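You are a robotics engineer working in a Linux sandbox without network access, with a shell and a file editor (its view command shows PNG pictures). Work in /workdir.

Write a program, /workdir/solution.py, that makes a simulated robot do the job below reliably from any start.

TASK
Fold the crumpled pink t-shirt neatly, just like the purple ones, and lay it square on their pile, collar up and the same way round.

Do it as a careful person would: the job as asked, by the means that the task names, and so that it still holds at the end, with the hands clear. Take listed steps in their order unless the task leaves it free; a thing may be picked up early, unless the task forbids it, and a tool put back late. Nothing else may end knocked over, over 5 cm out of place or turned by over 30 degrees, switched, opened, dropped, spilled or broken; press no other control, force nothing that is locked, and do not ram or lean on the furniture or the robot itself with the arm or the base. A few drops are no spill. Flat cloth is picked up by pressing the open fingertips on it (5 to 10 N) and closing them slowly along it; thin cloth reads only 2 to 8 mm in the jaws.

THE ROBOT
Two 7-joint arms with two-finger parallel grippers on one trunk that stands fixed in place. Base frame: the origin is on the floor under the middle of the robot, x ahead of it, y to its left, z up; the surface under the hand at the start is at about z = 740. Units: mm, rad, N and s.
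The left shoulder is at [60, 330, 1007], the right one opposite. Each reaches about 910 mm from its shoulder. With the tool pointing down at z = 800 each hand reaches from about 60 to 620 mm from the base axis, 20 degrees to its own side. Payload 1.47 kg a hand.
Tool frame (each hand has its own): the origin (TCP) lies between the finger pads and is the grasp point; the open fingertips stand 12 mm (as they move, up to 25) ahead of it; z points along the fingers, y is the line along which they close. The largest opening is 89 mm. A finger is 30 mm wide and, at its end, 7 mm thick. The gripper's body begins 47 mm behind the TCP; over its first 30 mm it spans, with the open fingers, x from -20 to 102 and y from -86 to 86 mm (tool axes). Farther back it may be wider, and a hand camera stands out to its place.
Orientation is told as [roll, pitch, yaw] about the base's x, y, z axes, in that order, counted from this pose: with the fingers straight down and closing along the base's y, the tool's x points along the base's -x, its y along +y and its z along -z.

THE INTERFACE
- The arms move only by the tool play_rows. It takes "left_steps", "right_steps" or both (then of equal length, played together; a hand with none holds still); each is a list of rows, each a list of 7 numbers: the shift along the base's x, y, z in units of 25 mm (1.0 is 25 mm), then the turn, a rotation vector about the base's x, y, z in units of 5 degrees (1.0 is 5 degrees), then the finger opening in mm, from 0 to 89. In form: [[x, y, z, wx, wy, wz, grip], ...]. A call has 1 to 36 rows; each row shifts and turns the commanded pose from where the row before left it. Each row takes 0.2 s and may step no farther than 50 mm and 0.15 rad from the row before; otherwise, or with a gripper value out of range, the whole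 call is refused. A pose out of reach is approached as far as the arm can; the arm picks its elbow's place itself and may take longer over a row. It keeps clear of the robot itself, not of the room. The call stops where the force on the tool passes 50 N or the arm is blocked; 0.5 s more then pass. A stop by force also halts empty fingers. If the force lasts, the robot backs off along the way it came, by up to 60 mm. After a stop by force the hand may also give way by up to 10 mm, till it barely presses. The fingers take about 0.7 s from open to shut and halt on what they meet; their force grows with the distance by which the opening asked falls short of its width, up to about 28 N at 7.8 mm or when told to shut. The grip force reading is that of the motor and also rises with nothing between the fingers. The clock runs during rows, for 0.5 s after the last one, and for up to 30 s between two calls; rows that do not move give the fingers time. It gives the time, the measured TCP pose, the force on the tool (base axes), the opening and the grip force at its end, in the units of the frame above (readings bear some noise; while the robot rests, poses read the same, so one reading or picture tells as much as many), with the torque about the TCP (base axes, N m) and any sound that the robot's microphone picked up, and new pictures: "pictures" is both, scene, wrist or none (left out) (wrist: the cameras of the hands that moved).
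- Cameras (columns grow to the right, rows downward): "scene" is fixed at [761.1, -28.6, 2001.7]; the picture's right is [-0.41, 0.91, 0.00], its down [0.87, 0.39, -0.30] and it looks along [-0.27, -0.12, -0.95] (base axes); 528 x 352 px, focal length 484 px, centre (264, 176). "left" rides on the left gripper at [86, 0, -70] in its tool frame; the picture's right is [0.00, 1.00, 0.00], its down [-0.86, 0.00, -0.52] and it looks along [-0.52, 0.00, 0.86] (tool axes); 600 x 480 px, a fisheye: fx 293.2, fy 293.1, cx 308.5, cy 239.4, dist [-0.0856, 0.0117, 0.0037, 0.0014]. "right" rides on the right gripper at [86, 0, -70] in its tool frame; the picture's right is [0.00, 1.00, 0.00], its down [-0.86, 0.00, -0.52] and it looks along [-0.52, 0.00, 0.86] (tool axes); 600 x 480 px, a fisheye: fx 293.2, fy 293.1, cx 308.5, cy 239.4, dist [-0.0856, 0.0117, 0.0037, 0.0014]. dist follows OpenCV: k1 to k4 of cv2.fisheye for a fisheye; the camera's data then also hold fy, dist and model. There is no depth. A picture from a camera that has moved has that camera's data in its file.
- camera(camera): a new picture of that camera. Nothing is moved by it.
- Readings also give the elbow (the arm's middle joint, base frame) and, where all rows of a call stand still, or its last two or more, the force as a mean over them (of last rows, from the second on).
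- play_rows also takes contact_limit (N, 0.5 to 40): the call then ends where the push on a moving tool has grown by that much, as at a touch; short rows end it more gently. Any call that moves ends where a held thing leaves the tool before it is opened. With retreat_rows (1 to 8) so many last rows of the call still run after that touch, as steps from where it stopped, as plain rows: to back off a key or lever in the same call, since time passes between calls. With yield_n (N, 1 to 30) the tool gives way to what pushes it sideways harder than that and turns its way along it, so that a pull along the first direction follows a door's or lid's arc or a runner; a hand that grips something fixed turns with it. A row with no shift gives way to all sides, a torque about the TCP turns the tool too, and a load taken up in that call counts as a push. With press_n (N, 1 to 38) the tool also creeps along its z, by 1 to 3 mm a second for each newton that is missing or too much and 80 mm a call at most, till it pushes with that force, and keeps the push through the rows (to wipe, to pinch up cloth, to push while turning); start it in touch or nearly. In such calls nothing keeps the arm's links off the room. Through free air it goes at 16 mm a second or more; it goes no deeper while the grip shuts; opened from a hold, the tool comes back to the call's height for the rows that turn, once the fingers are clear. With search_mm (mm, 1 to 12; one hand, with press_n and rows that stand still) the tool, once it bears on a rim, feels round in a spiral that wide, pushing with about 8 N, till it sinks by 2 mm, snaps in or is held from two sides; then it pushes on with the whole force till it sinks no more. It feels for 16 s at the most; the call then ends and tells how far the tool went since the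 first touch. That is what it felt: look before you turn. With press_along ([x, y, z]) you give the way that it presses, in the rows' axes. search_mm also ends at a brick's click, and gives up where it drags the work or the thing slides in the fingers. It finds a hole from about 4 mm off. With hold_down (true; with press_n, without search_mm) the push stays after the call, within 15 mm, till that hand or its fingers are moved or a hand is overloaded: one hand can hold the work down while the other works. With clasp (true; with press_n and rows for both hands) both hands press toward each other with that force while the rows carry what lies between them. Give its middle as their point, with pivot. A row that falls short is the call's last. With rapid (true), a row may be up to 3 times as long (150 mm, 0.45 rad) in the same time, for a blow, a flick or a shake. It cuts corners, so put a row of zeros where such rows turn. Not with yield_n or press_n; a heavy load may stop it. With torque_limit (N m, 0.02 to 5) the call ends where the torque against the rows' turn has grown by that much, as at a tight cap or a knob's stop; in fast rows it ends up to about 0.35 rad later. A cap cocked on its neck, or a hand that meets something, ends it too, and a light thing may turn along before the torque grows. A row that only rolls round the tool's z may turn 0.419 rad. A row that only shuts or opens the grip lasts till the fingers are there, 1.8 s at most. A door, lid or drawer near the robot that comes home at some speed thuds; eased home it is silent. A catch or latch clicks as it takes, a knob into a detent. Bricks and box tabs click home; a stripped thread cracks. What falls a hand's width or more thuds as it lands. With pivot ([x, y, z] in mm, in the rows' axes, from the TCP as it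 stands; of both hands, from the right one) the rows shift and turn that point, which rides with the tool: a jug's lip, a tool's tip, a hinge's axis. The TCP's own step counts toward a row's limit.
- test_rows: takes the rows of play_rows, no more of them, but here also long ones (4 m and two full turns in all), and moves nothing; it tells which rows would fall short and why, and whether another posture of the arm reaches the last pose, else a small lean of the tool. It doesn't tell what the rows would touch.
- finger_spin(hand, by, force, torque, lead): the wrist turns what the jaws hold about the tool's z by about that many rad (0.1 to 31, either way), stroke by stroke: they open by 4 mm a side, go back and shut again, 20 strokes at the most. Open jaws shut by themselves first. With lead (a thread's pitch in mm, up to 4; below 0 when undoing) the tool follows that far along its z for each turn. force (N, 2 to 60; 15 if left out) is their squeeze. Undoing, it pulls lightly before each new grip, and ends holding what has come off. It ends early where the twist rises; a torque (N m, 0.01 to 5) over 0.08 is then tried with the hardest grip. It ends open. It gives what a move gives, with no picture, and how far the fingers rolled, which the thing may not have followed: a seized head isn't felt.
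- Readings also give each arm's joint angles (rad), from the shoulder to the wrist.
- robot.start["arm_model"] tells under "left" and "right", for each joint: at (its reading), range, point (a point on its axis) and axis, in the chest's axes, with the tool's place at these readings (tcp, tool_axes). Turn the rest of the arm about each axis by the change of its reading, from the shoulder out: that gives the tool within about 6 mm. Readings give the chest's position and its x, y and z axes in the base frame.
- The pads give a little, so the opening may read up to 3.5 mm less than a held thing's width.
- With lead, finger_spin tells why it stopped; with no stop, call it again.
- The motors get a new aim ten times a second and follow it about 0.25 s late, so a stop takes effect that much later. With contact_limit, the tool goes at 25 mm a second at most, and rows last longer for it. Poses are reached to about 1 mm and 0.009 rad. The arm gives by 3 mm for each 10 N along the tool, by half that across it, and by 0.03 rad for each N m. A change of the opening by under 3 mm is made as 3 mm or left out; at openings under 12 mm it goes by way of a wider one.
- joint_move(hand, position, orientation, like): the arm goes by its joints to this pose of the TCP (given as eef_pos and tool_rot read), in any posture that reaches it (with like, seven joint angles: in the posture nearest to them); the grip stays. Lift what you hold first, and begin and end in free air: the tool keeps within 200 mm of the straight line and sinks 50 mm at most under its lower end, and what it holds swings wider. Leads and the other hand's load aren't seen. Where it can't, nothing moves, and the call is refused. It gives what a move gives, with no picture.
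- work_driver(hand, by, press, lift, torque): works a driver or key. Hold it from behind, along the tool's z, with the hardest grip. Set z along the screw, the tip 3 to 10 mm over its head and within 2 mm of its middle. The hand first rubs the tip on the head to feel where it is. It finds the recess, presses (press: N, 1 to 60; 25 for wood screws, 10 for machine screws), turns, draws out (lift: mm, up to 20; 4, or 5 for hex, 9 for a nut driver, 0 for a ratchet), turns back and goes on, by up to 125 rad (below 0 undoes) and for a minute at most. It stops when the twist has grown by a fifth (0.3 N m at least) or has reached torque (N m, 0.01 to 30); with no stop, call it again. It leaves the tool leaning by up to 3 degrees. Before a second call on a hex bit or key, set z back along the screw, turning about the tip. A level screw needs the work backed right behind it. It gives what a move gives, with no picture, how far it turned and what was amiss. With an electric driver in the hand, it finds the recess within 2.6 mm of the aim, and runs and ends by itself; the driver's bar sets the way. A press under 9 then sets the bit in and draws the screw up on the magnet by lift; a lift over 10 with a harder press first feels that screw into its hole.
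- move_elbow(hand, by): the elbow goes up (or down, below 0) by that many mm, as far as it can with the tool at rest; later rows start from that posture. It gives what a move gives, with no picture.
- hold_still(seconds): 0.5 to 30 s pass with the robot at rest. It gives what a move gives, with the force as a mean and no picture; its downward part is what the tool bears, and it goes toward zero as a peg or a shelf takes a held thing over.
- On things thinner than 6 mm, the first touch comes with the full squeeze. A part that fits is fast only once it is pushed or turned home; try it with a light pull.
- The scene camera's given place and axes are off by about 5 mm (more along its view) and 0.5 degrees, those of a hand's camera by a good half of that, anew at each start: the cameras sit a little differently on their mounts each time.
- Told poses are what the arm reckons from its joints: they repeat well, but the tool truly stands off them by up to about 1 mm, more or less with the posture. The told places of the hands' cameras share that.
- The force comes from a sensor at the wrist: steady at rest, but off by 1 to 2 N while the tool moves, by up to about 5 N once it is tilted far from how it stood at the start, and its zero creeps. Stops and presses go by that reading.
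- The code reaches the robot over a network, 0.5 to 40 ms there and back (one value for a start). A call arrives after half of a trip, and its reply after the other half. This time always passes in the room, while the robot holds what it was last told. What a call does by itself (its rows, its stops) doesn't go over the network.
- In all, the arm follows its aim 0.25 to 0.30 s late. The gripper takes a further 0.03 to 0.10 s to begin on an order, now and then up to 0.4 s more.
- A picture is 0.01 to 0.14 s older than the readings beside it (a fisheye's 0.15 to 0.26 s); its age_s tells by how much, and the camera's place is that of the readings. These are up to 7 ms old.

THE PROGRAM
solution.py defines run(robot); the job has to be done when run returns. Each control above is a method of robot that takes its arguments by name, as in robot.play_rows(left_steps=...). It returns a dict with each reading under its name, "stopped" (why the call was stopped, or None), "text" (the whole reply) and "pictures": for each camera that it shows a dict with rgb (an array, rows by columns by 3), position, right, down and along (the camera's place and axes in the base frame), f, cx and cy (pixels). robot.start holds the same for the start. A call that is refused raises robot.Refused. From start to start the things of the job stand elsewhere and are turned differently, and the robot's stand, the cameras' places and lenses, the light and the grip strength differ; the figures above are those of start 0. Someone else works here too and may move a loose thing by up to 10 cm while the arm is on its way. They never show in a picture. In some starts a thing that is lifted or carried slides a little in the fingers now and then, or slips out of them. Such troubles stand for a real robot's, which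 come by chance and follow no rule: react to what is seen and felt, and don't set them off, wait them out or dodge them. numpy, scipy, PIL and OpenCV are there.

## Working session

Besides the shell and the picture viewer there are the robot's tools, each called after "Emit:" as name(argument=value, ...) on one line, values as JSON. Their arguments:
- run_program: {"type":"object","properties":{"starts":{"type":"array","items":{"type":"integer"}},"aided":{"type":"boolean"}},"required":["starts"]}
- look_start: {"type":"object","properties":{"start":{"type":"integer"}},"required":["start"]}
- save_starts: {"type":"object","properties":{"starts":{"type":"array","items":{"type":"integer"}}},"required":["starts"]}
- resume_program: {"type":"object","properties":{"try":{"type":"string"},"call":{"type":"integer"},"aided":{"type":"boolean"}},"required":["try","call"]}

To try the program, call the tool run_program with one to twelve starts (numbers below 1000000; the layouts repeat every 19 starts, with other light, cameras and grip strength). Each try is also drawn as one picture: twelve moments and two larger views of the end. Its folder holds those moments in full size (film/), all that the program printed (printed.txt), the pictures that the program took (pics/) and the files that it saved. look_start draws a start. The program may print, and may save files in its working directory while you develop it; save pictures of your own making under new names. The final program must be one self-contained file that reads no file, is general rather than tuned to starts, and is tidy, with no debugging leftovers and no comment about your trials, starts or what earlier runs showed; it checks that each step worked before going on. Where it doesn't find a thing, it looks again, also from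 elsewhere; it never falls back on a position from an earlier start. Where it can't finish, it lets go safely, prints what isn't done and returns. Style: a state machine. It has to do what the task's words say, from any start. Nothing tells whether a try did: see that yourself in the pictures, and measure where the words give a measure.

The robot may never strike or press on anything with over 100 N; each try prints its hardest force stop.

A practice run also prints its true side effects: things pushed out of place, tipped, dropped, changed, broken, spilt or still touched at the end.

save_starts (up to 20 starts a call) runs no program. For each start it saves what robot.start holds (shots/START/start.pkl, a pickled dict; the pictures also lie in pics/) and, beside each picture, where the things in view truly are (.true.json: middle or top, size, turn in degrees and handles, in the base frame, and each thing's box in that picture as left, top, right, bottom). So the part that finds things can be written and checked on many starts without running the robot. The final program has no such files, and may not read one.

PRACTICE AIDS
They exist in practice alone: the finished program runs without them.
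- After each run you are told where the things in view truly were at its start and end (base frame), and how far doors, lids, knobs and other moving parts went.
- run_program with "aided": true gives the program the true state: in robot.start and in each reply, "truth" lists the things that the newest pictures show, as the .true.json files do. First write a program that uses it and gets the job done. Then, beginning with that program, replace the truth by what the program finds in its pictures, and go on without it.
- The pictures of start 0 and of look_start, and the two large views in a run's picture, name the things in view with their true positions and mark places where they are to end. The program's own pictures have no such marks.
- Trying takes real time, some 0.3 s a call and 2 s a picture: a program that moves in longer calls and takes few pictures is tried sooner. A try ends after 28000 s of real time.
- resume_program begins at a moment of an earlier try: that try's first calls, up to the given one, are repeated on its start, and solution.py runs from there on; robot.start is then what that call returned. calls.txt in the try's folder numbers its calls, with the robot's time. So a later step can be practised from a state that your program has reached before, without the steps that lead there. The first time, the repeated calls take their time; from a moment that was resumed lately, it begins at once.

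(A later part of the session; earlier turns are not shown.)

```bash
cd /workdir; sed -n 1,420p src/e_job.py
```

```text
# ---------------------------------------------------------------- the job

PACKAGE_TOP = PILE_TOP + 16
SIDE_CREASES = {"hem": 82, "sleeve": 92, "rest": 82}  # from the middle line; the sides give a little later
SIDE_SLANTS = {"hem": 10, "sleeve": 18, "rest": 0}    # how far toward the collar each part is folded
SHOULDER_CREASE = np.array([402.0, 98.0])
HEM_ON_PILE = 164.0  # from the pile's near side
HEM_BITE = dict(inset=15, opening=42, thickness=2.2)  # it has to catch the folded sides too
CORNER_TURN = 32.0  # of the fingers' line from the strip's length, at its corners
PRESS_REACH = 885.0  # the farthest x at which the right hand presses on the pile
PUSH_LEAN = 19.0
LEFT_HAND_PUSHES_TO = -262.0  # the y of the pile
MOST_STEPS, MOST_LAYS, MOST_PUSHES = 200, 5, 6
FOLD_ARC = ((0.22, 0.3), (0.58, 0.55), (0.85, 0.33))  # shares of a fold's travel: along, up


@dataclass
class Hold:
    """A pair of places on the shirt's rim by which two hands can spread it."""
    point: np.ndarray    # the one at +v; the other is its mirror image
    outward: np.ndarray


BY_SLEEVES = Hold(np.array([367.0, 165.0]), unit([0.85, 0.53]))
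BY_SHOULDERS = Hold(np.array([394.0, 120.0]), unit([0.9, 0.43]))
BY_HEM = Hold(HEM, unit([-1, 1]))


class Job:
    """The state machine: each state does one step and returns the next state."""

    def __init__(self, robot):
        self.arms = Arms(robot)
        self.edge = 315.0       # of the table
        self.collar_x = 330.0   # where the collar lies while the shirt is folded
        self.centre_y = 0.0
        self.pile = None        # where it stands now
        self.home = None        # where it belongs, as long as it is away from there
        self.dock = None        # where the shirt is laid on it
        self.under_package = None  # the pile, in the axes of the package on it
        self.lays = self.pushes = 0
        self.laid = self.neat = False
        self.view = self.shirt = self.shape = None
        self.face_up = self.body_smooth = False
        self.spreads = []       # the holds used since the shirt last hung by a corner
        self.released = []      # where the hands last left the shirt

    def run(self, state=None):
        state = state or self.get_ready
        for _ in range(MOST_STEPS):
            try:
                state = state()
            except (Trouble, self.arms.robot.Refused) as trouble:
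                print("Trouble:", trouble)
                state = self.let_go
            except Hopeless as reason:
                print("Trouble:", reason)
                break
            if state is None:
                return
        self.give_up()

    # ------------------------------------------------------------ looking

    def station(self, hand, aside=140, ahead=165):
        return np.array([self.collar_x + ahead, self.centre_y + SIDE[hand] * aside, 1220])

    def park(self, hand):
        self.arms.move({hand: [step(self.station(hand, 310, 150), 180, (0, 0))]})

    def untwist(self):
        for hand in HANDS:
            if self.arms.twisted(hand):
                self.arms.move({other: [step(self.station(other, 250) - 100 * UP, 180, (0, 0))]
                                for other in HANDS})
                self.arms.straighten(hand, self.station(hand, 250) - 100 * UP)

    def search(self, colour, z):
        """Look for a thing over the work place with both hands, then from elsewhere."""
        for ahead, shift, lean in ((165, 0, 12), (260, 0, 35), (200, 220, 20), (220, -100, 20)):
            self.view = self.arms.view(
                {hand: self.station(hand, ahead=ahead) + (0, shift, 0) for hand in HANDS}, lean)
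            patch = self.view.patch(colour, z)
            if patch is not None:
                return patch
        raise Hopeless(f"no {colour} t-shirt is in sight")

    def look_at(self, hand, point, colour, z):
        """The silhouette of a thing, seen by one hand from above where it should be."""
        back, lean = (np.interp(point[0], (650, 850), ends) for ends in ((65, 110), (14, 30)))
        height = np.interp(point[0], (650, 850), (1190, 1100))
        self.view = self.arms.view({hand: (np.clip(point[0] - back, 420, 760), point[1], height)}, lean)
        patch = self.view.patch(colour, z)
        return self.search(colour, z) if patch is None else patch

    def get_ready(self):
        """Find the table's edge and the pile, and choose where to work."""
        arms = self.arms
        arms.move({"left": [step((480, 200, 1150), 180, (0, 0))]})
        arms.straighten("right", np.array([520.0, -150.0, 1100.0]))
        self.edge = arms.view({hand: self.station(hand, ahead=110) for hand in HANDS}).table_edge()
        view = arms.view({hand: self.station(hand, ahead=260) for hand in HANDS}, 35)
        self.pile = (view.patch("purple", PILE_TOP - 10) or self.search("purple", PILE_TOP - 10)).box()
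        self.shirt = view.patch("pink", TABLE + 15) or self.search("pink", TABLE + 15)
        self.collar_x = max(self.edge + 30, 300)
        beside_hem = self.pile_near() < self.collar_x + 460
        self.centre_y = np.clip(self.pile.centre[1] + (285 if beside_hem else 235), 0, 90)
        return self.hang_up

    def pile_near(self):
        return self.pile.place(-self.pile.length / 2)[0]

    # ------------------------------------------------------------ unfolding

    def survey(self):
        """Look at the shirt and choose how to get it flatter."""
        self.untwist()
        self.shirt = self.search("pink", TABLE + 5)
        self.shape = shape = fit_shape(self.shirt, bool(self.spreads))
        self.face_up = self.view.shows_print(self.shirt, TABLE + 5)
        if not shape.flat and shape.misfit > 8:
            self.shape = None
            return self.hang_up
        in_place = shape.collar_near(6) and np.hypot(shape.x - self.collar_x - 220, shape.y - self.centre_y) < 40
        leeway = max(len(self.spreads) - 4, 0)
        self.body_smooth = (shape.flat and not self.face_up and shape.body_misfit < 12 + 1.5 * leeway
                            and shape.hem_misfit < 26 + 2 * leeway)
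        if in_place and self.body_smooth and shape.sleeve_misfit < 28 + 4 * leeway:
            return self.fold_right_side
        return self.spread if self.choose_hold() else self.hang_up

    def left_hand_side(self):
        """The side (sign of v) that the left hand must hold to lay the shirt face down."""
        return 1 if self.face_up == (self.shape.beyond(FLOWER) < 0) else -1

    def choose_hold(self):
        """A hold that lies open and does not cross the hands, with the left hand's side, or None.

        The two ends take turns, since each frees what the other has pleated or tucked in;
        a smooth body gives the collar's end a second turn, which sets the sleeves out.
        Where no flower shows, it may be hidden, so the hands may also take the other sides.
        """
        shape = self.shape

        def shows(own, tolerance):
            return all(abs(self.shirt.distance(shape.place(own * (1, v)))[0]) < tolerance for v in (1, -1))

        def uncovered(own):
            return all(shape.alone(own * (1, v)) or abs(shape.beyond(own * (1, v))) < 25 for v in (1, -1))

        collar_near = shape.collar_near(90) and (shape.flat or shows(NECK, 20) and uncovered(NECK))
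        holds = [hold for hold, free in (
            (BY_SLEEVES, collar_near and shape.flat and shows(BY_SLEEVES.point, 12)),
            (BY_SHOULDERS, collar_near and shows(BY_SHOULDERS.point, 20)),
            (BY_HEM, shows(HEM, 70 if shape.flat else 28) and uncovered(HEM))) if free]
        turns = 2 if self.body_smooth else 1
        if len(self.spreads) >= turns and all(hold is not BY_HEM for hold in self.spreads[-turns:]):
            holds.reverse()
        wanted = self.left_hand_side()
        for side in (wanted,) if self.face_up else (wanted, -wanted):
            for hold in holds:
                span = shape.place(hold.point * (1, side)) - shape.place(hold.point * (1, -side))
                if np.linalg.norm(span) > 190 and abs(wrap(bearing(span) - 90)) < 75:
                    return hold, side
        return None

    def hang_up(self):
        """Hang the shirt up by a corner and lay it down lengthwise, still holding on."""
        arms = self.arms
        self.spreads = []
        arms.move({"left": [step((430, 500, 1150), 180, (0, 0))]})
        x, y = self.shirt.centre
        self.shirt = shirt = self.look_at("right", (x, np.clip(y, -310, 150)), "pink", TABLE + 15)
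        wanted = [] if self.shape is None else [
            self.shape.place(corner * (1, -self.left_hand_side())) for corner in (SLEEVE, HEM)]

        def unfitness(point):
            """Best is a sharp corner on the open side, or one that belongs in the right hand."""
            far = np.linalg.norm(point - SHOULDER_AT["right"]) > 800
            tried = any(np.linalg.norm(point - place) < 90 for place in self.released)
            right = any(np.linalg.norm(point - place) < 30 for place in wanted)
            return len(shirt.around(point)) - 0.8 * point[1] + 2000 * far + 200 * tried - 800 * right

        self.pinch_tip("right", shirt, min(shirt.outline[::2], key=unfitness))
        top = np.array([self.edge + 200, 240, 1245])
        end = np.array([self.edge + 200, -290, TABLE + 35])
        yaw = wrist_yaw("right", 90, [(top, 0), (end, 0)])
        lift = at(arms.place("right"), 1050)
        arms.carry({"right": [step(lift, lean=reach_lean("right", lift)),
                              step(top, yaw, reach_lean("right", top))]}, rest=3)
        way = [top + (end - top) * (1, aside, down) for aside, down in ((0.3, 0.36), (0.6, 0.7), (0.9, 1), (1, 1))]
        arms.carry({"right": [step(place, lean=reach_lean("right", place)) for place in way]})
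        return self.stretch

    def pinch_tip(self, hand, shirt, tip, level=TABLE + 4):
        outward = shirt.outward(tip)
        yaw = wrist_yaw(hand, bearing(outward), [(tip, 0)])
        self.arms.pinch({hand: Pinch(tip, outward, yaw, level_lean(hand, tip, yaw),
                                     inset=9, band=20, level=level)})

    def stretch(self):
        """Take the corner that hung lowest too, and lay the shirt down taut between the two."""
        arms = self.arms
        shirt = arms.view({"left": (self.edge + 170, 150, 1150)}).patch("pink", TABLE + 10)
        if shirt is None:
            raise Trouble("the shirt does not lie where it was laid")
        self.pinch_tip("left", shirt, shirt.farthest(arms.place("right")[:2]))
        turns = {hand: 180 - arms.pose(hand)[3] for hand in HANDS}
        self.hang_and_lay(np.array([min(700, self.pile_near() - 70), 40]), -1, 305, turns, clearance=60)
        return self.survey

    def spread(self):
        """Lift the shirt by both shoulders or by the hem, and lay it out collar near."""
        shape, (hold, side) = self.shape, self.choose_hold()
        if hold is BY_HEM:
            end_x, trail, drop, twist = self.collar_x + 440, -1, NECK[0], 0
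        else:
            end_x, trail, drop, twist = self.collar_x + 437 - hold.point[0], 1, hold.point[0], 35
        end = np.array([end_x, self.centre_y])
        span = shape.place(hold.point * (1, side)) - shape.place(hold.point * (1, -side))
        pinches, turns = {}, {}
        for hand in HANDS:
            mirror = np.array([1, side * SIDE[hand]])
            own, along_rim = hold.point * mirror, turned(hold.outward, 90) * mirror
            point = self.shirt.nearest(shape.place(own))
            outward = self.shirt.outward(point)
            laid = 180 + bearing(turned(hold.outward, 90) * (1, -SIDE[hand]))
            at_crease = abs(shape.beyond(own)) < 25
            turns[hand] = wrap(90 - bearing(span) if at_crease else laid - shape.way(own, along_rim))
            goal = end + (0, SIDE[hand] * hold.point[1])
            uses = [(point, 0), (goal, turns[hand]),
                    (goal + (350 * trail, 0), turns[hand] - SIDE[hand] * twist)]
            yaw = wrist_yaw(hand, bearing(outward), uses)
            pinches[hand] = Pinch(point, outward, yaw, level_lean(hand, point, yaw),
                                  inset=10 if hold is BY_HEM else 7)
        self.spreads.append(hold)
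        self.arms.pinch(pinches)
        self.hang_and_lay(end, trail, drop, turns, twist)
        return self.survey

    def hang_and_lay(self, end, trail, drop, turns, twist=0, clearance=30):
        """Lift the shirt by both hands, pull it taut and lay it down flat.

        The hands end astride `end`, each turned by its entry in `turns`; the `drop` of cloth
        that hung from them then lies beyond them (`trail` 1) or on their near side (-1). On
        the way down they are twisted outward, so that the sleeves land on top of the body.
        """
        arms = self.arms
        start = arms.middle()
        swing = wrap(90 - bearing(arms.span()))
        yaws = {hand: arms.pose(hand)[3] for hand in HANDS}

        def paths(stations, slack=0):
            """Waypoints from (middle, height, share of the turns, share of the twist)."""
            half = np.linalg.norm(arms.span()) / 2 - slack
            ways = {hand: [] for hand in HANDS}
            for middle, z, turning, twisting in stations:
                for hand, side in SIDE.items():
                    place = at(middle + side * half * heading(90 - swing * (1 - turning)), z)
                    yaw = yaws[hand] + turning * turns[hand] - side * twist * twisting
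                    ways[hand].append(step(place, yaw, reach_lean(hand, place)))
            return ways

        top, high, low = end + ((drop + 15) * trail, 0), TABLE + drop + clearance, TABLE + 32
        top[0] = max(top[0], 340)  # nearer hands would swing the elbows out
        rest = np.array([np.clip(top[0], 450, 560), end[1]])
        rise = [(start + (rest - start) * share, TABLE + 70 + (high - TABLE - 70) * share, share, share)
                for share in (0, 0.25, 0.5, 0.75, 1)]
        arms.carry(paths(rise, slack=5), rest=2)
        arms.tighten()
        arms.carry(paths([(top, high, 1, 1)]), pace=40, rest=2)
        descent = ((0.11, 0.11, 1), (0.36, 0.38, 1), (0.63, 0.68, 1), (0.9, 0.96, 0), (1, 1, 0))
        arms.carry(paths([(top + (end - top) * far, high + (low - high) * down, 1, twisting)
                          for far, down, twisting in descent]), pace=40)
        self.released = [arms.place(hand)[:2] for hand in HANDS]
        arms.release(HANDS)

    # ------------------------------------------------------------ folding

    def fold_over(self, hand, goal, above):
        """Carry what a hand holds over an arc to a place, and let go a little above the table."""
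        arms = self.arms
        start = arms.place(hand)
        travel = goal - start[:2]
        size = np.linalg.norm(travel)
        arc = [start + at(travel * along, size * up) for along, up in FOLD_ARC] + [start + at(travel, above)]
        arms.carry({hand: [step(place, lean=1.2 * reach_lean(hand, place + 60 * UP)) for place in arc]}, pace=35)
        arms.release([hand], opening=22)

    def outermost(self, part, side):
        """The point of the shirt's rim by which a part of one side is folded in."""
        u, v = (self.shape.own(self.shirt.outline) * (1, side)).T
        if abs(u.max() - NECK[0]) > 30 or abs(u.min()) > 30:
            raise Trouble("the shirt has shifted")
        appeal = {"hem": v - 3 * abs(u - 25), "sleeve": np.where(u > 190, v + 0.35 * u, 0), "rest": v}
        return self.shirt.outline[np.argmax(appeal[part])]

    def fold_side(self, hand):
        """Fold one side in: the hem's corner, the sleeve, and then whatever still sticks out."""
        shape, side = self.shape, -SIDE[hand]
        outward, middle = heading(shape.angle + 90 * side), shape.place(MIDDLE)
        crease = shape.place(SHOULDER_CREASE * (1, side))
        sleeve = self.outermost("sleeve", side)  # the hem will drag it out of its place
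        for part in ("hem", "sleeve", "rest", "rest", "none"):
            if (self.outermost("rest", side) - middle) @ outward < FOLDED[1] / 2 + 10:
                return
            if part == "none":
                raise Trouble("a side does not stay folded")
            point = self.outermost(part, side)
            inset, band, above = (10, 20, 20) if part == "sleeve" else (7, 6, 12)
            lean = level_lean(hand, point, shape.angle) + (np.interp(point[0], (420, 520), (0, 6)), 0)
            self.arms.pinch({hand: Pinch(point, outward, 180 + wrap(shape.angle - 180), lean, inset, 26, band)})
            held = self.arms.place(hand)[:2]
            origin = sleeve - inset * outward if part == "sleeve" else held
            beyond = max((origin - middle) @ outward - SIDE_CREASES[part], 15)
            goal = origin - 2 * beyond * outward + SIDE_SLANTS[part] * heading(shape.angle)
            if part == "sleeve":  # the shoulder's seam has to fold at its crease, whichever point is held
                goal = crease + unit(goal - crease) * np.linalg.norm(held - crease)
            self.fold_over(hand, goal, above)
            self.shirt = self.look_at(hand, middle, "pink", TABLE + 10)

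    def fold_right_side(self):
        self.park("left")
        self.fold_side("right")
        return self.fold_left_side

    def fold_left_side(self):
        self.park("right")
        self.fold_side("left")
        return self.turn_hem_back

    def pinch_corners(self, box, end, slant, **bite):
        """Take the strip's two corners at its far (`end` 1) or near (-1) end.

        The corners are the points that lie farthest out at `slant` to the strip's length.
        The hands lean apart, with their cameras on the outside.
        """
        outline, pinches, above = self.shirt.outline, {}, {}
        for hand, side in SIDE.items():
            corner = outline[np.argmax(outline @ turned(heading(slant) * (end, side), box.angle))]
            point = corner - 7 * side * heading(box.angle + 90)
            yaw = 180 + box.angle + side * (90 + end * CORNER_TURN)
            lean = heading(yaw) * np.clip(np.linalg.norm(level_lean(hand, point, yaw)), 16, 35)
            pinches[hand] = Pinch(point, turned(heading(CORNER_TURN) * (end, side), box.angle), yaw, lean,
                                  force=8, level=TABLE + 6, band=5, **bite)
            above[hand] = [step((np.clip(point[0], 450, 630), box.centre[1] + 180 * side, 1020), yaw, (0, 0))]
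        self.arms.move(above)
        self.arms.pinch(pinches)

    def flip_corners(self, box, stations):
        """Carry the corners along a box and let go; stations are (along, height, outward turn)."""
        arms = self.arms
        half = np.linalg.norm(arms.span()) / 2 + 2
        paths = {hand: [] for hand in HANDS}
        for along, z, turn in stations:
            for hand, side in SIDE.items():
                place = at(box.place(along, side * half), z)
                paths[hand].append(step(place, 180 + box.angle + side * (90 + turn), lean_apart(hand, place)))
        arms.carry(paths, pace=32)
        arms.release(HANDS, opening=28)

    def turn_hem_back(self):
        """Fold the hem back beyond the collar, which frees its place for the pile."""
        strip = self.shirt.box()
        if strip.length < 400 or strip.width > FOLDED[1] + 22:
            raise Trouble("the sides are not folded neatly")
        self.pinch_corners(strip, 1, 40, **HEM_BITE)
        start = strip.own(self.arms.middle())[0]
        end = max(-strip.length / 2 - 12, self.edge + 32 - strip.centre[0])
        self.flip_corners(strip, [(start + (end - start) * along, TABLE + height, turn) for along, height, turn in (
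            (0.05, 85, 28), (0.22, 175, 15), (0.52, 230, 0), (0.84, 160, -15), (1, 45, -22))])
        self.shirt = self.search("pink", TABLE + 15)
        box = self.shirt.box()
        if not (200 < box.length < 290 and box.width < FOLDED[1] + 40):
            raise Trouble("the hem does not lie over the collar")
        along, across = strip.own(self.shirt.outline).T
        at_fold = across[along > along.max() - 70]
        self.dock = replace(self.pile, angle=strip.angle, centre=strip.place(
            along.max() + 22 + self.pile.length / 2, (at_fold.min() + at_fold.max()) / 2))
        return self.draw_pile

    # ------------------------------------------------------------ stacking

    def slide(self, goal):
        """Press on the pile's top with open fingers and slide it to a place, or toward it.

        Far out the hand only reaches its near half, by which it must go straight. It follows
        a turn of the hand only while it slides, so a short way takes a detour.
        """
        arms, pile, z = self.arms, self.pile, PILE_TOP + 30
        far = max(pile, goal, key=lambda box: box.centre[0])
        if far.centre[0] > PRESS_REACH + 20 and abs(goal.centre[1] - pile.centre[1]) > 30:
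            goal = replace(far, centre=far.place(PRESS_REACH - 5 - far.centre[0]))
        spot = min(0, PRESS_REACH - max(pile.centre[0], goal.centre[0]))
        start = pile.place(spot)
        way = goal.place(spot) - start
        way = 1.02 * way + 3 * unit(way)  # the pile lags a little behind the hand
        detour = np.clip(5 * abs(goal.angle - pile.angle) - np.linalg.norm(way) / 2, 0, 70)
        via = way / 2 + (detour * np.sign(800 - start[0]), 0)

        def pressing(shift, share, **rest):
            distance = np.linalg.norm(start + shift - SHOULDER_AT["right"])
            return step(at(start + shift, z), 180 + pile.angle + share * (goal.angle - pile.angle),
                        (np.interp(distance, (680, 830), (35, 55)), 0), 80, **rest)

        arms.move({"right": [pressing(0, 0) + np.r_[shift, np.zeros(5)]
                             for shift in ((-40, 0, 110), (0, 0, 35))] + [pressing(0, 0, rows=3)]})
        arms.move({"right": [step(rows=6), pressing(via / 15, 0, rows=2),
                             pressing(via / 2, 0.1, rows=min(6, np.linalg.norm(via) / 10)),
                             pressing(via, 0.5, rows=2), pressing(way, 1, rows=4)]},
                  pace=16, press_n=9, press_along=[0, 0, -1])
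        arms.move({"right": [arms.shifted("right", 80 * UP, rows=3)]})
        self.pile = goal

    def bring_pile(self, goal, tolerance):
        """Slide the bare pile until it is seen at a place; less will do with every slide."""
        for slides in range(7):
            self.untwist()
            self.park("left")
            self.pile = self.look_at("right", self.pile.centre, "purple", PILE_TOP - 6).box()
```

```bash
cd /workdir; sed -n 421,900p src/e_job.py; cat build.sh; cat dev/wrap.py
```

```text
            along, across = abs(goal.own(self.pile.centre))
            if max(along / 2, across, 2.5 * abs(goal.angle - self.pile.angle)) < tolerance + 1.5 * slides:
                return
            self.home = self.home or self.pile
            self.slide(goal)
        raise Trouble("the pile does not come along")

    def draw_pile(self):
        """Bring the pile right behind the folded shirt, where both hands reach it."""
        self.bring_pile(self.dock, 4)
        return self.lay_hem_on_pile

    def near_side(self):
        """The pile's box, shifted so that its origin is the middle of the pile's near side."""
        return replace(self.pile, centre=self.pile.place(-self.pile.length / 2))

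    def lay_hem_on_pile(self):
        """Unfold the hem again, now onto the pile."""
        self.shirt = self.search("pink", TABLE + 10)
        side = self.near_side()
        self.pinch_corners(side, -1, 30, **HEM_BITE)
        start = side.own(self.arms.middle())[0]
        self.flip_corners(side, [(along, PILE_TOP + height, turn) for along, height, turn in (
            (start + 25, 20, -28), (-130, 100, -15), (-20, 125, 0), (90, 90, 15), (HEM_ON_PILE - 12, 38, 22))])
        return self.fold_collar_over

    def fold_collar_over(self):
        """Take the shoulders and fold the collar half over onto the hem half."""
        side = self.near_side()
        self.shirt = self.search("pink", TABLE + 6)
        along, across = side.own((self.view.patch("pink", PILE_TOP + 8) or self.shirt).outline).T
        hem = np.median(along[(along > 100) & (abs(across) < 55)])
        self.pinch_corners(side, -1, 58, inset=10, opening=30)
        end = np.clip(377 - hem, 195, 228)
        self.flip_corners(side, [(along, PILE_TOP + height, turn) for along, height, turn in (
            (-170, 50, -25), (-118, 152, -10), (-10, 197, 0), (95, 162, 10), (end - 28, 88, 22), (end, 48, 22))])
        return self.check_stack

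    def look_at_package(self):
        """Look at the shirt on the pile and tell how far it is from a neat package."""
        self.park("left")
        self.shirt = self.look_at("right", self.pile.centre, "pink", PACKAGE_TOP)
        return misshape(self.shirt) if self.view.shows_print(self.shirt, PACKAGE_TOP) else np.inf

    def check_stack(self):
        """See that the package is neat and lies square on the pile; less will do with every lay."""
        flaw = self.look_at_package()
        own = self.pile.own(self.shirt.outline)
        overhang = abs(np.array([own.max(0), -own.min(0)]) - FOLDED / 2).max()
        package = self.shirt.box()
        self.under_package = replace(self.pile, centre=package.own(self.pile.centre),
                                     angle=self.pile.angle - package.angle)
        self.lays, self.pushes = self.lays + 1, 0
        self.neat = max(flaw, overhang) < 17 + 2 * self.lays
        self.laid = self.neat or self.lays == MOST_LAYS
        return self.return_pile if self.laid else self.take_off

    def take_off(self):
        """Put the shirt aside and the pile back, to begin afresh."""
        arms = self.arms
        self.laid = self.neat = False
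        aside = np.array([self.edge + 150, self.home.centre[1]])
        for _ in range(3):
            self.untwist()
            shirt = self.search("pink", TABLE + 10)
            if shirt.outline[:, 0].max() < self.edge + 330 and shirt.centre[1] < self.centre_y - 150:
                self.bring_pile(self.home, 12)
                self.home = None
                return self.survey
            self.park("left")
            tip = shirt.outline[np.argmin(shirt.outline[:, 0])]
            on_pile = self.pile.distance(tip) < 40
            if on_pile:
                shirt = self.view.patch("pink", PACKAGE_TOP) or shirt
                tip = shirt.outline[np.argmin(shirt.outline[:, 0])]
            self.pinch_tip("right", shirt, tip, PACKAGE_TOP - 10 if on_pile else TABLE + 4)
            arms.carry({"right": [step(at(arms.place("right"), 1000)),
                                  step(at(aside + (60, 100), 1280), 180, (5, 0)), step(at(aside, 1250)),
                                  step(at(aside, TABLE + 100), lean=(0, 0))]})
            arms.release(["right"], opening=50)
        raise Trouble("the shirt does not come off the pile")

    def push(self, hand, facing, goal):
        """Push the pile to a place with two open fingers, which face along `facing`.

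        They lean away from the package and keep in touch with the table: higher up they would
        wedge themselves onto the lowest shirt.
        """
        def behind(box, gap, z):
            depth = FOLDED[1] if facing else FOLDED[0]
            point = box.centre - (depth / 2 + 20 + gap) * heading(box.angle + facing)
            return at(point, z), 180 + box.angle - facing, PUSH_LEAN * heading(box.angle + facing)

        arms = self.arms
        place, yaw, lean = behind(self.pile, 28, TABLE + 30)
        clear = at(-40 * heading(self.pile.angle + facing), 110)
        arms.move({hand: [step(place + clear + 80 * UP, yaw, lean / 2, 70), step(place + clear, lean=lean),
                          step(place + clear / 4), step(place, rows=2)]})
        arms.move({hand: [step(rows=6)]}, press_n=4, press_along=[0, 0, -1])
        z = arms.place(hand)[2]
        arms.move({hand: [step(*behind(self.pile, -10, z)), step(*behind(goal, 0, z))]},
                  pace=10, press_n=4, press_along=[0, 0, -1], contact_limit=20)
        arms.move({hand: [arms.shifted(hand, clear * (0.5, 0.5, 0.2)), arms.shifted(hand, clear * 1.2)]})
        self.pile = goal

    def return_pile(self):
        """Push the pile, with the shirt on it, toward its place: sideways first, then away."""
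        x, y = self.pile.centre
        aside = max(self.home.centre[1] + 5, LEFT_HAND_PUSHES_TO)
        self.pushes += 1
        if self.pushes <= MOST_PUSHES and y - aside > 35 and x < 740:
            self.park("right")
            self.push("left", -90, replace(self.home, centre=np.array([x, aside])))
        elif self.pushes <= MOST_PUSHES and self.home.centre[0] - x > 20:
            self.untwist()
            self.push("right", 0, self.home)
        else:
            return self.finish if self.pile_at_home() or self.lays == MOST_LAYS else self.take_off
        return self.follow_pile

    def pile_at_home(self):
        home = self.home or self.pile
        return np.linalg.norm(home.centre - self.pile.centre) < 38 and abs(home.angle - self.pile.angle) < 20

    def follow_pile(self):
        """Find the pile by the package that covers it, and see that this is still neat."""
        flaw = self.look_at_package()
        package, under = self.shirt.box(), self.under_package
        self.pile = replace(under, centre=package.place(*under.centre), angle=package.angle + under.angle)
        self.neat = self.neat and flaw < 28
        return self.return_pile if self.neat or self.lays == MOST_LAYS else self.take_off

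    # ------------------------------------------------------------ ending and recovering

    def finish(self):
        self.park("right")
        self.report()

    def report(self):
        if not self.neat:
            print("Not done: the pink shirt does not lie neatly folded on the pile.")
        if self.pile and not self.pile_at_home():
            print("Not done: the pile is not back in its place.")

    def give_up(self):
        """Let go, leave the pile in its place if that can be done, and tell what is left."""
        try:
            self.open_hands()
            if self.home and not self.laid:
                self.bring_pile(self.home, 16)
        except (Trouble, Hopeless, self.arms.robot.Refused) as trouble:
            print("Trouble:", trouble)
        self.report()

    def open_hands(self):
        arms = self.arms
        holding = [hand for hand in HANDS if arms.holds(hand)]
        if holding:
            arms.move({hand: [step(at(arms.place(hand), min(arms.place(hand)[2], 900)))] for hand in holding})
        arms.move({hand: [step(grip=50, rows=3), step(at(arms.place(hand), 1000))] for hand in HANDS})

    def let_go(self):
        """Put down what the hands hold, and go on from how things now lie."""
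        self.open_hands()
        self.released = []
        if self.pile is None:
            return self.get_ready
        if self.laid:
            return self.follow_pile
        return self.survey if self.home is None else self.take_off


def run(robot):
    Job(robot).run()
#!/bin/bash
# build.sh            -> clean solution.py
# build.sh dev [file] -> with the logging wrapper (and extra settings)
cd /workdir
cat src/*.py > solution.py
if [ "$1" = dev ]; then cat dev/wrap.py >> solution.py; [ -n "$2" ] && cat "$2" >> solution.py; fi
python -c "import ast;ast.parse(open('solution.py').read())"


# ================= development wrapper
import time as _time, traceback as _tb, builtins as _bi
_LOG=[]
def print(*a,**k):
    _LOG.append(' '.join(map(str,a)));open('log.txt','w').write('\n'.join(_LOG)+'\n')
class _Stop(BaseException): pass
class _Spy:
    def __init__(s,robot):
        s.r=robot;s.start=robot.start;s.Refused=robot.Refused;s.n=0;s.t=robot.start['t'];s.real=_time.time();s.t0=s.real;s.job=None
    def __getattr__(s,name):
        f=getattr(s.r,name)
        def call(**kw):
            r=f(**kw)
            if name=='test_rows': print('  test',r['text'][:200]);return r
            s.n+=1
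            hs=[h for h in HANDS if h+'_steps' in kw or kw.get('hand')==h]
            n=len(kw.get(hs[0]+'_steps',[])) if hs else 0
            def st(h):
                R=Rotation.from_euler('xyz',r[h+'_tool_rot']);f=R.apply(-UP);l=np.degrees(np.arccos(np.clip(-f[2],-1,1)))*unit(f[:2])
                y=bearing((orientation([0,0,0,0,*l]).inv()*R).apply([1,0,0]))%360
                return f"{h[0].upper()}{np.round([*r[h+'_eef_pos'],y,*l]).astype(int).tolist()} F{r[h+'_contact_force']} w{r[h+'_grip_width']} e{np.round(r[h+'_elbow']).astype(int).tolist()} q{np.round(r[h+'_joint angles'],1).tolist()}".replace(', ',',')
            print(f"#{s.n} t={r['t']:.1f} n={n} dt={r['t']-s.t:.1f} real={_time.time()-s.real:.0f}",'PIC' if r.get('pictures') else '',*map(st,hs));s.t=r['t'];s.real=_time.time()
            if r['stopped']: print('    STOPPED',r['stopped'])
            for l in r['text'].split('\n'):
                if l and not any(l.startswith(k) for k in('t:','left_','right_','chest','left joints','right joints','pictures','truth','hardest','stops so','stopped in')): print('    !',l[:250])
            if r.get('pictures'):
                for t in r.get('truth') or []:
                    if 'pink' in t['name']: print('    T',np.array(t['own_corners']).astype(int).tolist(),'neck',t['neck'],'open',t['lies_open'],'top',t['top_z'],'corners',np.array(t.get('corners',[])).astype(int).tolist())
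                P=[(t['centre'],t['yaw']) for t in r.get('truth') or [] if 'purple' in t['name']]
                if P: print('    P',P)
            return r
        return call
def _trace(name):
    f=getattr(Job,name)
    def g(self,*a,**k):
        print('==',name,*[np.round(x,1) if not isinstance(x,(str,dict,list)) else '' for x in a if not callable(x)])
        if name in STOP_AT or (name in('hang_up','spread','let_go','take_off') and self.arms.reading['t']-self.arms.robot.start['t']>T_MAX): raise _Stop()
        if name=='let_go':
            self.n_let_go=getattr(self,'n_let_go',0)+1
            if self.n_let_go>4: raise _Stop()
        return f(self,*a,**k)
    g.__name__=name
    setattr(Job,name,g)
_fit=fit_shape
def fit_shape(p,q):
    s=_fit(p,q);print('   fit',np.round([s.x,s.y,s.angle%360,s.crease_angle%360,s.crease_offset,s.misfit,s.hem_misfit,s.body_misfit,s.sleeve_misfit],1).tolist(),'area',p.area);return s
_box=Patch.box
def _bx(self):
    b=_box(self);print('   box',np.round(b.centre,1),b.angle,round(b.length),round(b.width),'fill',round(self.area/b.length/b.width,2));return b
Patch.box=_bx
_border=View.border
def _b(self,point,outward,band,z):
    r=_border(self,point,outward,band,z);print('   border',np.round(point),'out',round(bearing(outward)),'along',round((r-point)@outward,1),'shift',np.round(r-point,1));return r
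View.border=_b
_ms=misshape
def misshape(p):
    r=_ms(p);box=_box(p);along,across=box.own(p.outline).T
    tips=[across[np.argmax(np.where(side*across>0,along,0))]-side*NECK[1] for side in(1,-1)]
    print('   MIS',round(r),'size',round(box.length),round(box.width),'tips',np.round(tips).tolist(),'fill',round(100*p.area/box.length/box.width));return r
_cs=Job.check_stack
def _check(self):
    r=_cs(self);own=self.pile.own(self.shirt.outline);b=_box(self.shirt)
    print('   CHECK far,left / near,right',np.round(np.array([own.max(0),-own.min(0)])-FOLDED/2).tolist(),'neat',self.neat);return r
Job.check_stack=_check
STOP_AT=();T_MAX=1e9;FIRST=None
def run(robot):
    for n in TRACED:
        if hasattr(Job,n): _trace(n)
    spy=_Spy(robot);job=Job(spy)
    try:
        first=FIRST(job) if FIRST else None
        job.run(first)
    except _Stop: print('dev stop')
    except Exception: print(_tb.format_exc())
    print('END t',spy.t,'real',round(_time.time()-spy.t0),'edge',job.edge,'collar',job.collar_x,'cy',job.centre_y)
TRACED='get_ready hang_up stretch survey spread hang_and_lay let_go fold_right_side fold_left_side turn_hem_back draw_pile lay_hem_on_pile fold_collar_over check_stack take_off return_pile follow_pile give_up finish'.split()
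```

```bash
cd /workdir; ls; ls tools; ls runs 2>/dev/null | tail -30; cat tools/brief.sh; cat tools/elbow2.py
```

```text
build.sh
dev
pics
runs
shots
solution.py
src
start0
tools
view
brief.sh
close.py
decide.py
elbow.py
elbow2.py
fitik.py
fold.py
geo.py
kin.py
last.py
looks.py
mock.py
montage.py
off.py
pack.py
packs.py
pics.py
ret.sh
sides.py
stages.py
strip.py
strip2.py
surveys.py
tv.py
xfer.py
031_start37
032_start22
033_start22
034_start22
035_start22
036_start39
036_start45
036_start47
036_start48
036_start49
036_start50
036_start51
036_start52
036_start53
036_start54
036_start55
036_start56
037_start22
038_start57
038_start59
038_start60
038_start61
038_start62
038_start65
038_start68
038_start70
038_start71
038_start72
038_start73
038_start74
#!/bin/bash
# brief.sh RUN starts...
r=$1; shift
for s in "$@"; do echo "--- $s"; grep -E "^==|Trouble|fit|END|Error|CHECK|MIS|Not done|dev stop" runs/${r}_start$s/log.txt | grep -v "hang_and_lay\|== survey\|^package" | sed -E 's/^ *//; s/== //; s/area [0-9.]*//; s/, /,/g; s/\.[0-9]+//g; s/fit \[[-0-9]+,[-0-9]+,/[/; s/,0,400,/ flat /; s/  */ /g; s/; the commanded.*//; s/far,left . near,right//' | tr '\n' '|' | cut -c1-1700; echo; done
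import re,sys,glob
for r in sorted(sum((glob.glob(f'/workdir/runs/{k}_start*') for k in sys.argv[1].split(',')),[]),key=lambda r:(r.split('/')[-1][:3],int(r.split('start')[1]))):
    st='';out={};py=None;lean=0
    for l in open(r+'/log.txt'):
        if l.startswith('== ') and 'hang_and' not in l: st=l.split()[1]
        if py is None and (m:=re.search(r'box \[\s*\S+\s+(-[0-9]+)',l)): py=int(m[1])
        if 'leant' in l: lean+=1
        m=re.search(r'R(\[[^]]*\]) F\S+ w\S+ e(\[[^]]*\]) q(\S+)',l)
        if m and eval(m[2])[1]<-338 and eval(m[2])[1]<out.get(st,(0,))[0]: out[st]=(eval(m[2])[1],l.split()[0],eval(m[1])[:3],eval(m[3])[:3])
    print(r.split('/')[-1],py,'LEANT' if lean else '',str(out).replace(' ','').replace("'",''))
```

```bash
cd /workdir; tools/brief.sh 038 57; grep -n -B6 -A3 "leant" runs/038_start57/log.txt | cut -c1-330 | head -120; python tools/elbow2.py 036,038
```

```text
--- 57
get_ready|hang_up|stretch|[226,132,41,2,19,6,22] |spread|[182 flat 4,15,11,50] |spread|[181 flat 4,15,9,53] |spread|[181 flat 4,6,16,51] |spread|[182 flat 4,10,5,48] |spread|[179 flat 3,12,6,52] |spread|[180 flat 3,14,10,42] |spread|[180 flat 2,11,7,11] |fold_right_side|fold_left_side|turn_hem_back|draw_pile|Trouble: stopped in row 9 (right hand): the arm was blocked (forearm on something outside)|let_go|Trouble: stopped in row 5 (right hand): the arm was blocked (forearm on something outside)|let_go|Trouble: stopped in row 5 (right hand): the arm was blocked|let_go|Trouble: stopped in row 5 (right hand): the arm was blocked|let_go|take_off|Trouble: stopped in row 3 (right hand): the arm was blocked (forearm on something outside)|let_go|dev stop|END t 328 real 1682 edge 268 collar 300 cy 90|

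226-   box [ 888. -140.] 0.0 218 182 fill 0.91
227-#122 t=309.7 n=9 dt=2.5 real=2  R[885,-140,832,180,55,0] F[0.0,0.0,-0.2] w79.4 e[324,-202,1058] q[0.5,1.2,-0.5,1.1,0.3,-0.0,0.3]
228-#123 t=316.4 n=31 dt=6.7 real=20  R[644,102,818,180,42,0] F[3.3,-1.6,9.3] w80.5 e[149,-70,1122] q[1.4,1.1,-0.9,1.6,0.4,0.3,0.7]
229-#124 t=317.8 n=3 dt=1.4 real=3  R[639,104,889,180,41,0] F[-0.4,0.0,0.0] w79.4 e[136,-85,1159] q[1.4,0.9,-0.9,1.6,0.3,0.4,0.7]
230-#125 t=320.2 n=9 dt=2.4 real=3  L[464,343,1127,180,0,0] F[-0.3,-0.1,0.0] w88.9 e[44,353,1303] q[0.3,-0.2,-0.3,1.8,-0.1,1.6,0.0] R[478,-139,1103,180,4,1] F[0.2,0.6,0.4] w79.4 e[120,-392,1292] q[1.8,-0.3,-1.1,1.8,-0.3,1.4,0.7]
231-    STOPPED stopped in row 9 (right hand): the arm was blocked (forearm on something outside); the commanded pose is now the measured one
232:    ! the right forearm leant on something, up to 20 N
233-Trouble: stopped in row 9 (right hand): the arm was blocked (forearm on something outside); the commanded pose is now the measured one
234-== let_go
235-#126 t=322.3 n=6 dt=2.1 real=2  L[463,344,1107,180,0,0] F[0.6,-0.1,-2.8] w49.7 e[41,354,1303] q[0.3,-0.3,-0.3,1.9,-0.1,1.5,0.0] R[476,-136,1090,180,4,0] F[0.8,-0.1,0.0] w49.7 e[120,-392,1292] q[1.8,-0.3,-1.1,1.8,-0.3,1.4,0.7]
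236-    STOPPED stopped in row 5 (right hand): the arm was blocked (forearm on something outside); the commanded pose is now the measured one
237:    ! the right forearm leant on something, up to 28 N
238-Trouble: stopped in row 5 (right hand): the arm was blocked (forearm on something outside); the commanded pose is now the measured one
239-== let_go
240-#127 t=323.9 n=6 dt=1.6 real=1  L[464,343,1090,180,0,0] F[0.6,0.1,-2.3] w49.7 e[40,353,1303] q[0.3,-0.3,-0.3,1.9,-0.1,1.5,0.0] R[476,-135,1077,180,4,0] F[1.2,-0.2,-0.3] w49.7 e[119,-391,1292] q[1.7,-0.3,-1.1,1.9,-0.3,1.4,0.7]
241-    STOPPED stopped in row 5 (right hand): the arm was blocked; the commanded pose is now the measured one
242:    ! the right forearm leant on something, up to 35 N
243-Trouble: stopped in row 5 (right hand): the arm was blocked; the commanded pose is now the measured one
244-== let_go
245-#128 t=325.3 n=5 dt=1.4 real=1  L[464,345,1075,180,0,0] F[0.0,0.5,-3.4] w49.7 e[39,353,1303] q[0.3,-0.3,-0.3,2.0,-0.1,1.4,0.0] R[474,-132,1063,181,4,0] F[0.5,-0.6,0.4] w49.7 e[118,-391,1293] q[1.7,-0.3,-1.1,1.9,-0.3,1.3,0.7]
246-    STOPPED stopped in row 5 (right hand): the arm was blocked; the commanded pose is now the measured one
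247:    ! the right forearm leant on something, up to 31 N
248-Trouble: stopped in row 5 (right hand): the arm was blocked; the commanded pose is now the measured one
249-== let_go
250-#129 t=326.9 n=5 dt=1.6 real=1  L[465,344,1002,180,0,0] F[-0.1,0.2,0.4] w49.7 e[43,352,1303] q[0.3,-0.2,-0.3,2.2,-0.1,1.2,0.0] R[474,-132,1000,181,4,0] F[-0.4,0.3,0.1] w49.7 e[120,-387,1293] q[1.8,-0.3,-1.2,2.1,-0.3,1.2,0.7]
251:    ! the right forearm leant on something, up to 22 N
252-== take_off
253-#130 t=328.8 n=3 dt=1.9 real=2  L[465,343,1046,180,0,0] F[-0.1,0.0,0.5] w49.7 e[37,353,1303] q[0.3,-0.3,-0.3,2.1,-0.1,1.3,0.0] R[466,-134,1042,182,3,-1] F[-0.2,-0.3,0.0] w49.7 e[106,-377,1297] q[1.6,-0.3,-1.0,2.0,-0.3,1.3,0.6]
254-    STOPPED stopped in row 3 (right hand): the arm was blocked (forearm on something outside); the commanded pose is now the measured one
255:    ! the right forearm leant on something, up to 72 N
256-Trouble: stopped in row 3 (right hand): the arm was blocked (forearm on something outside); the commanded pose is now the measured one
257-== let_go
258-dev stop
036_start39 -140  {draw_pile:(-362,#95,[467,-160,1121],[1.4,-0.2,-0.9])}
036_start45 -144  {draw_pile:(-372,#95,[465,-159,1120],[1.5,-0.2,-0.9])}
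036_start47 -191  {spread:(-345,#40,[340,-110,1197],[0.5,-0.3,0.1]),fold_left_side:(-347,#68,[450,-267,1220],[0.6,-0.2,-0.4]),turn_hem_back:(-347,#86,[301,-11,894],[0.9,-0.2,-0.0]),draw_pile:(-429,#94,[465,-206,1120],[1.6,-0.4,-1.0]),return_pile:(-340,#124,[712,-198,895],[-0.2,0.6,0.5])}
036_start48 -189  {spread:(-339,#59,[342,-97,1197],[0.5,-0.3,0.2])}
036_start49 -138  {hang_up:(-339,#165,[518,-290,775],[-0.1,0.3,0.2])}
036_start50 -191  {spread:(-352,#85,[348,-104,1197],[0.7,-0.3,-0.0])}
036_start51 -185  {stretch:(-351,#20,[340,-205,1105],[0.2,-0.6,0.1]),spread:(-344,#80,[340,-91,1197],[0.6,-0.3,0.1]),fold_right_side:(-339,#101,[388,-113,897],[0.9,-0.2,-0.3]),fold_left_side:(-353,#107,[449,-260,1220],[0.8,-0.2,-0.5]),turn_hem_back:(-349,#125,[297,2,896],[1.1,-0.2,-0.2]),take_off:(-351,#166,[370,-207,955],[0.3,-0.5,0.1])}
036_start52 -237  {spread:(-345,#45,[348,-148,1197],[0.4,-0.4,0.1]),draw_pile:(-367,#97,[515,-250,1120],[1.6,-0.2,-1.3]),take_off:(-342,#132,[760,-242,1101],[-0.2,0.5,0.5]),hang_up:(-360,#158,[519,-290,775],[-0.4,0.3,0.4]),stretch:(-342,#169,[700,-222,773],[-0.1,0.9,0.4])}
036_start53 -238  {hang_up:(-363,#148,[420,-275,1190],[0.3,-0.5,-0.1]),stretch:(-363,#19,[340,-183,1104],[0.4,-0.5,0.1]),spread:(-369,#65,[340,-148,1197],[0.6,-0.4,-0.0]),fold_right_side:(-343,#76,[445,-202,897],[0.8,-0.2,-0.4]),fold_left_side:(-362,#82,[450,-310,1220],[0.7,-0.2,-0.5]),turn_hem_back:(-363,#100,[324,-52,893],[0.9,-0.3,-0.1]),lay_hem_on_pile:(-341,#115,[320,-84,897],[0.5,-0.3,0.2]),take_off:(-362,#143,[752,-260,1100],[-0.4,0.5,0.7])}
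036_start54 -288  {stretch:(-345,#19,[340,-178,1105],[0.2,-0.5,0.2]),spread:(-359,#48,[340,-148,1197],[0.5,-0.4,0.0]),fold_right_side:(-341,#68,[458,-220,897],[0.7,-0.1,-0.4]),fold_left_side:(-360,#74,[450,-310,1220],[0.7,-0.2,-0.5]),turn_hem_back:(-372,#98,[307,-51,893],[0.9,-0.3,-0.1]),lay_hem_on_pile:(-340,#113,[312,-80,897],[0.5,-0.3,0.2]),return_pile:(-366,#136,[707,-290,764],[-0.2,0.7,0.3]),follow_pile:(-355,#139,[734,-290,1104],[-0.4,0.3,0.5])}
036_start55 -141  {}
036_start56 -240  {spread:(-355,#39,[340,-150,1197],[0.5,-0.4,0.1]),survey:(-340,#42,[465,-250,1122],[0.4,-0.2,-0.1]),fold_left_side:(-356,#90,[449,-310,1220],[0.6,-0.2,-0.5]),turn_hem_back:(-376,#108,[300,-60,893],[0.8,-0.4,-0.0]),lay_hem_on_pile:(-341,#121,[318,-92,897],[0.5,-0.3,0.1]),return_pile:(-356,#145,[706,-242,897],[-0.3,0.5,0.5]),follow_pile:(-345,#147,[760,-242,1101],[-0.2,0.5,0.5])}
038_start57 -139 LEANT {fold_left_side:(-346,#100,[449,-219,1219],[0.9,-0.2,-0.6]),draw_pile:(-392,#125,[478,-139,1103],[1.8,-0.3,-1.1]),let_go:(-392,#126,[476,-136,1090],[1.8,-0.3,-1.1]),take_off:(-377,#130,[466,-134,1042],[1.6,-0.3,-1.0])}
038_start59 -191  {stretch:(-345,#20,[380,-188,1104],[0.3,-0.4,0.1]),spread:(-359,#76,[348,-98,1197],[0.9,-0.3,-0.2]),turn_hem_back:(-348,#120,[357,-33,895],[1.2,-0.2,-0.5]),lay_hem_on_pile:(-365,#164,[451,-141,1020],[1.3,-0.2,-0.8]),fold_collar_over:(-367,#171,[450,-142,1021],[1.3,-0.2,-0.8])}
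038_start60 -186  {hang_up:(-339,#6,[520,-279,1190],[0.3,-0.2,-0.1]),stretch:(-364,#19,[340,-180,1106],[0.4,-0.5,0.1]),spread:(-343,#103,[340,-55,1198],[1.0,-0.2,-0.2]),fold_left_side:(-362,#129,[450,-219,1219],[1.3,-0.2,-0.8]),draw_pile:(-388,#153,[466,-160,1120],[1.7,-0.3,-1.1]),take_off:(-364,#206,[373,-193,948],[0.5,-0.4,-0.1])}
038_start61 -186  {spread:(-351,#98,[340,-100,1196],[0.7,-0.3,0.0]),fold_left_side:(-353,#134,[449,-260,1219],[0.8,-0.2,-0.5]),turn_hem_back:(-350,#152,[301,-1,893],[1.1,-0.2,-0.2]),draw_pile:(-428,#159,[465,-200,1120],[1.7,-0.4,-1.0])}
038_start62 -189  {stretch:(-346,#20,[340,-189,1105],[0.2,-0.6,0.2]),fold_left_side:(-339,#64,[450,-219,1220],[0.7,-0.1,-0.4]),draw_pile:(-393,#89,[466,-159,1120],[1.7,-0.3,-1.1]),take_off:(-360,#132,[368,-192,952],[0.4,-0.4,0.0]),hang_up:(-392,#144,[238,-170,897],[0.4,-0.8,0.3])}
038_start65 -139  {stretch:(-358,#245,[701,-224,772],[-0.2,0.9,0.5]),fold_left_side:(-340,#121,[450,-220,1220],[0.8,-0.1,-0.4]),draw_pile:(-380,#146,[466,-159,1120],[1.6,-0.3,-1.0]),hang_up:(-362,#234,[470,-290,775],[-0.6,0.2,0.6])}
038_start68 -141  {}
038_start70 -187  {stretch:(-371,#20,[341,-186,1105],[0.4,-0.5,0.0]),fold_left_side:(-346,#79,[450,-219,1220],[1.0,-0.1,-0.6]),draw_pile:(-372,#244,[466,-159,1121],[1.5,-0.2,-1.0]),take_off:(-362,#133,[365,-192,954],[0.4,-0.4,0.0])}
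038_start71 -239  {stretch:(-353,#20,[380,-176,1104],[0.4,-0.4,0.1]),spread:(-387,#74,[348,-146,1197],[0.9,-0.4,-0.3]),survey:(-339,#86,[515,-250,1120],[1.2,-0.1,-1.0]),turn_hem_back:(-339,#131,[352,-53,897],[0.7,-0.2,0.0]),take_off:(-349,#187,[760,-238,1101],[-0.3,0.5,0.6]),hang_up:(-354,#192,[421,-256,1190],[0.3,-0.5,-0.0])}
038_start72 -236  {hang_up:(-339,#6,[530,-311,1190],[0.2,-0.2,-0.2]),stretch:(-369,#20,[341,-190,1105],[0.4,-0.5,0.0]),survey:(-346,#41,[465,-201,1119],[0.7,-0.2,-0.3]),spread:(-356,#54,[341,-99,1197],[0.8,-0.3,-0.1]),fold_left_side:(-359,#80,[450,-260,1219],[0.9,-0.2,-0.6]),turn_hem_back:(-350,#102,[294,5,892],[1.1,-0.2,-0.2]),return_pile:(-366,#138,[701,-243,763],[-0.2,0.8,0.4]),follow_pile:(-354,#141,[728,-242,1107],[-0.4,0.4,0.7])}
038_start73 -289  {stretch:(-343,#19,[340,-201,1105],[0.2,-0.6,0.2]),spread:(-352,#42,[341,-153,1196],[0.4,-0.4,0.1]),survey:(-346,#55,[465,-250,1120],[0.5,-0.2,-0.2]),fold_right_side:(-345,#65,[441,-213,897],[0.7,-0.2,-0.3]),fold_left_side:(-357,#71,[450,-310,1220],[0.7,-0.2,-0.5]),turn_hem_back:(-383,#89,[283,-49,894],[0.9,-0.4,-0.1]),lay_hem_on_pile:(-354,#279,[302,-101,898],[0.5,-0.4,0.1]),take_off:(-377,#141,[731,-294,1104],[-0.6,0.4,0.8]),hang_up:(-365,#146,[420,-310,1190],[0.3,-0.5,-0.1]),draw_pile:(-452,#273,[465,-250,1119],[1.5,-0.5,-1.0]),return_pile:(-343,#303,[480,-262,762],[-0.2,0.2,0.2])}
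038_start74 -137  {}
```

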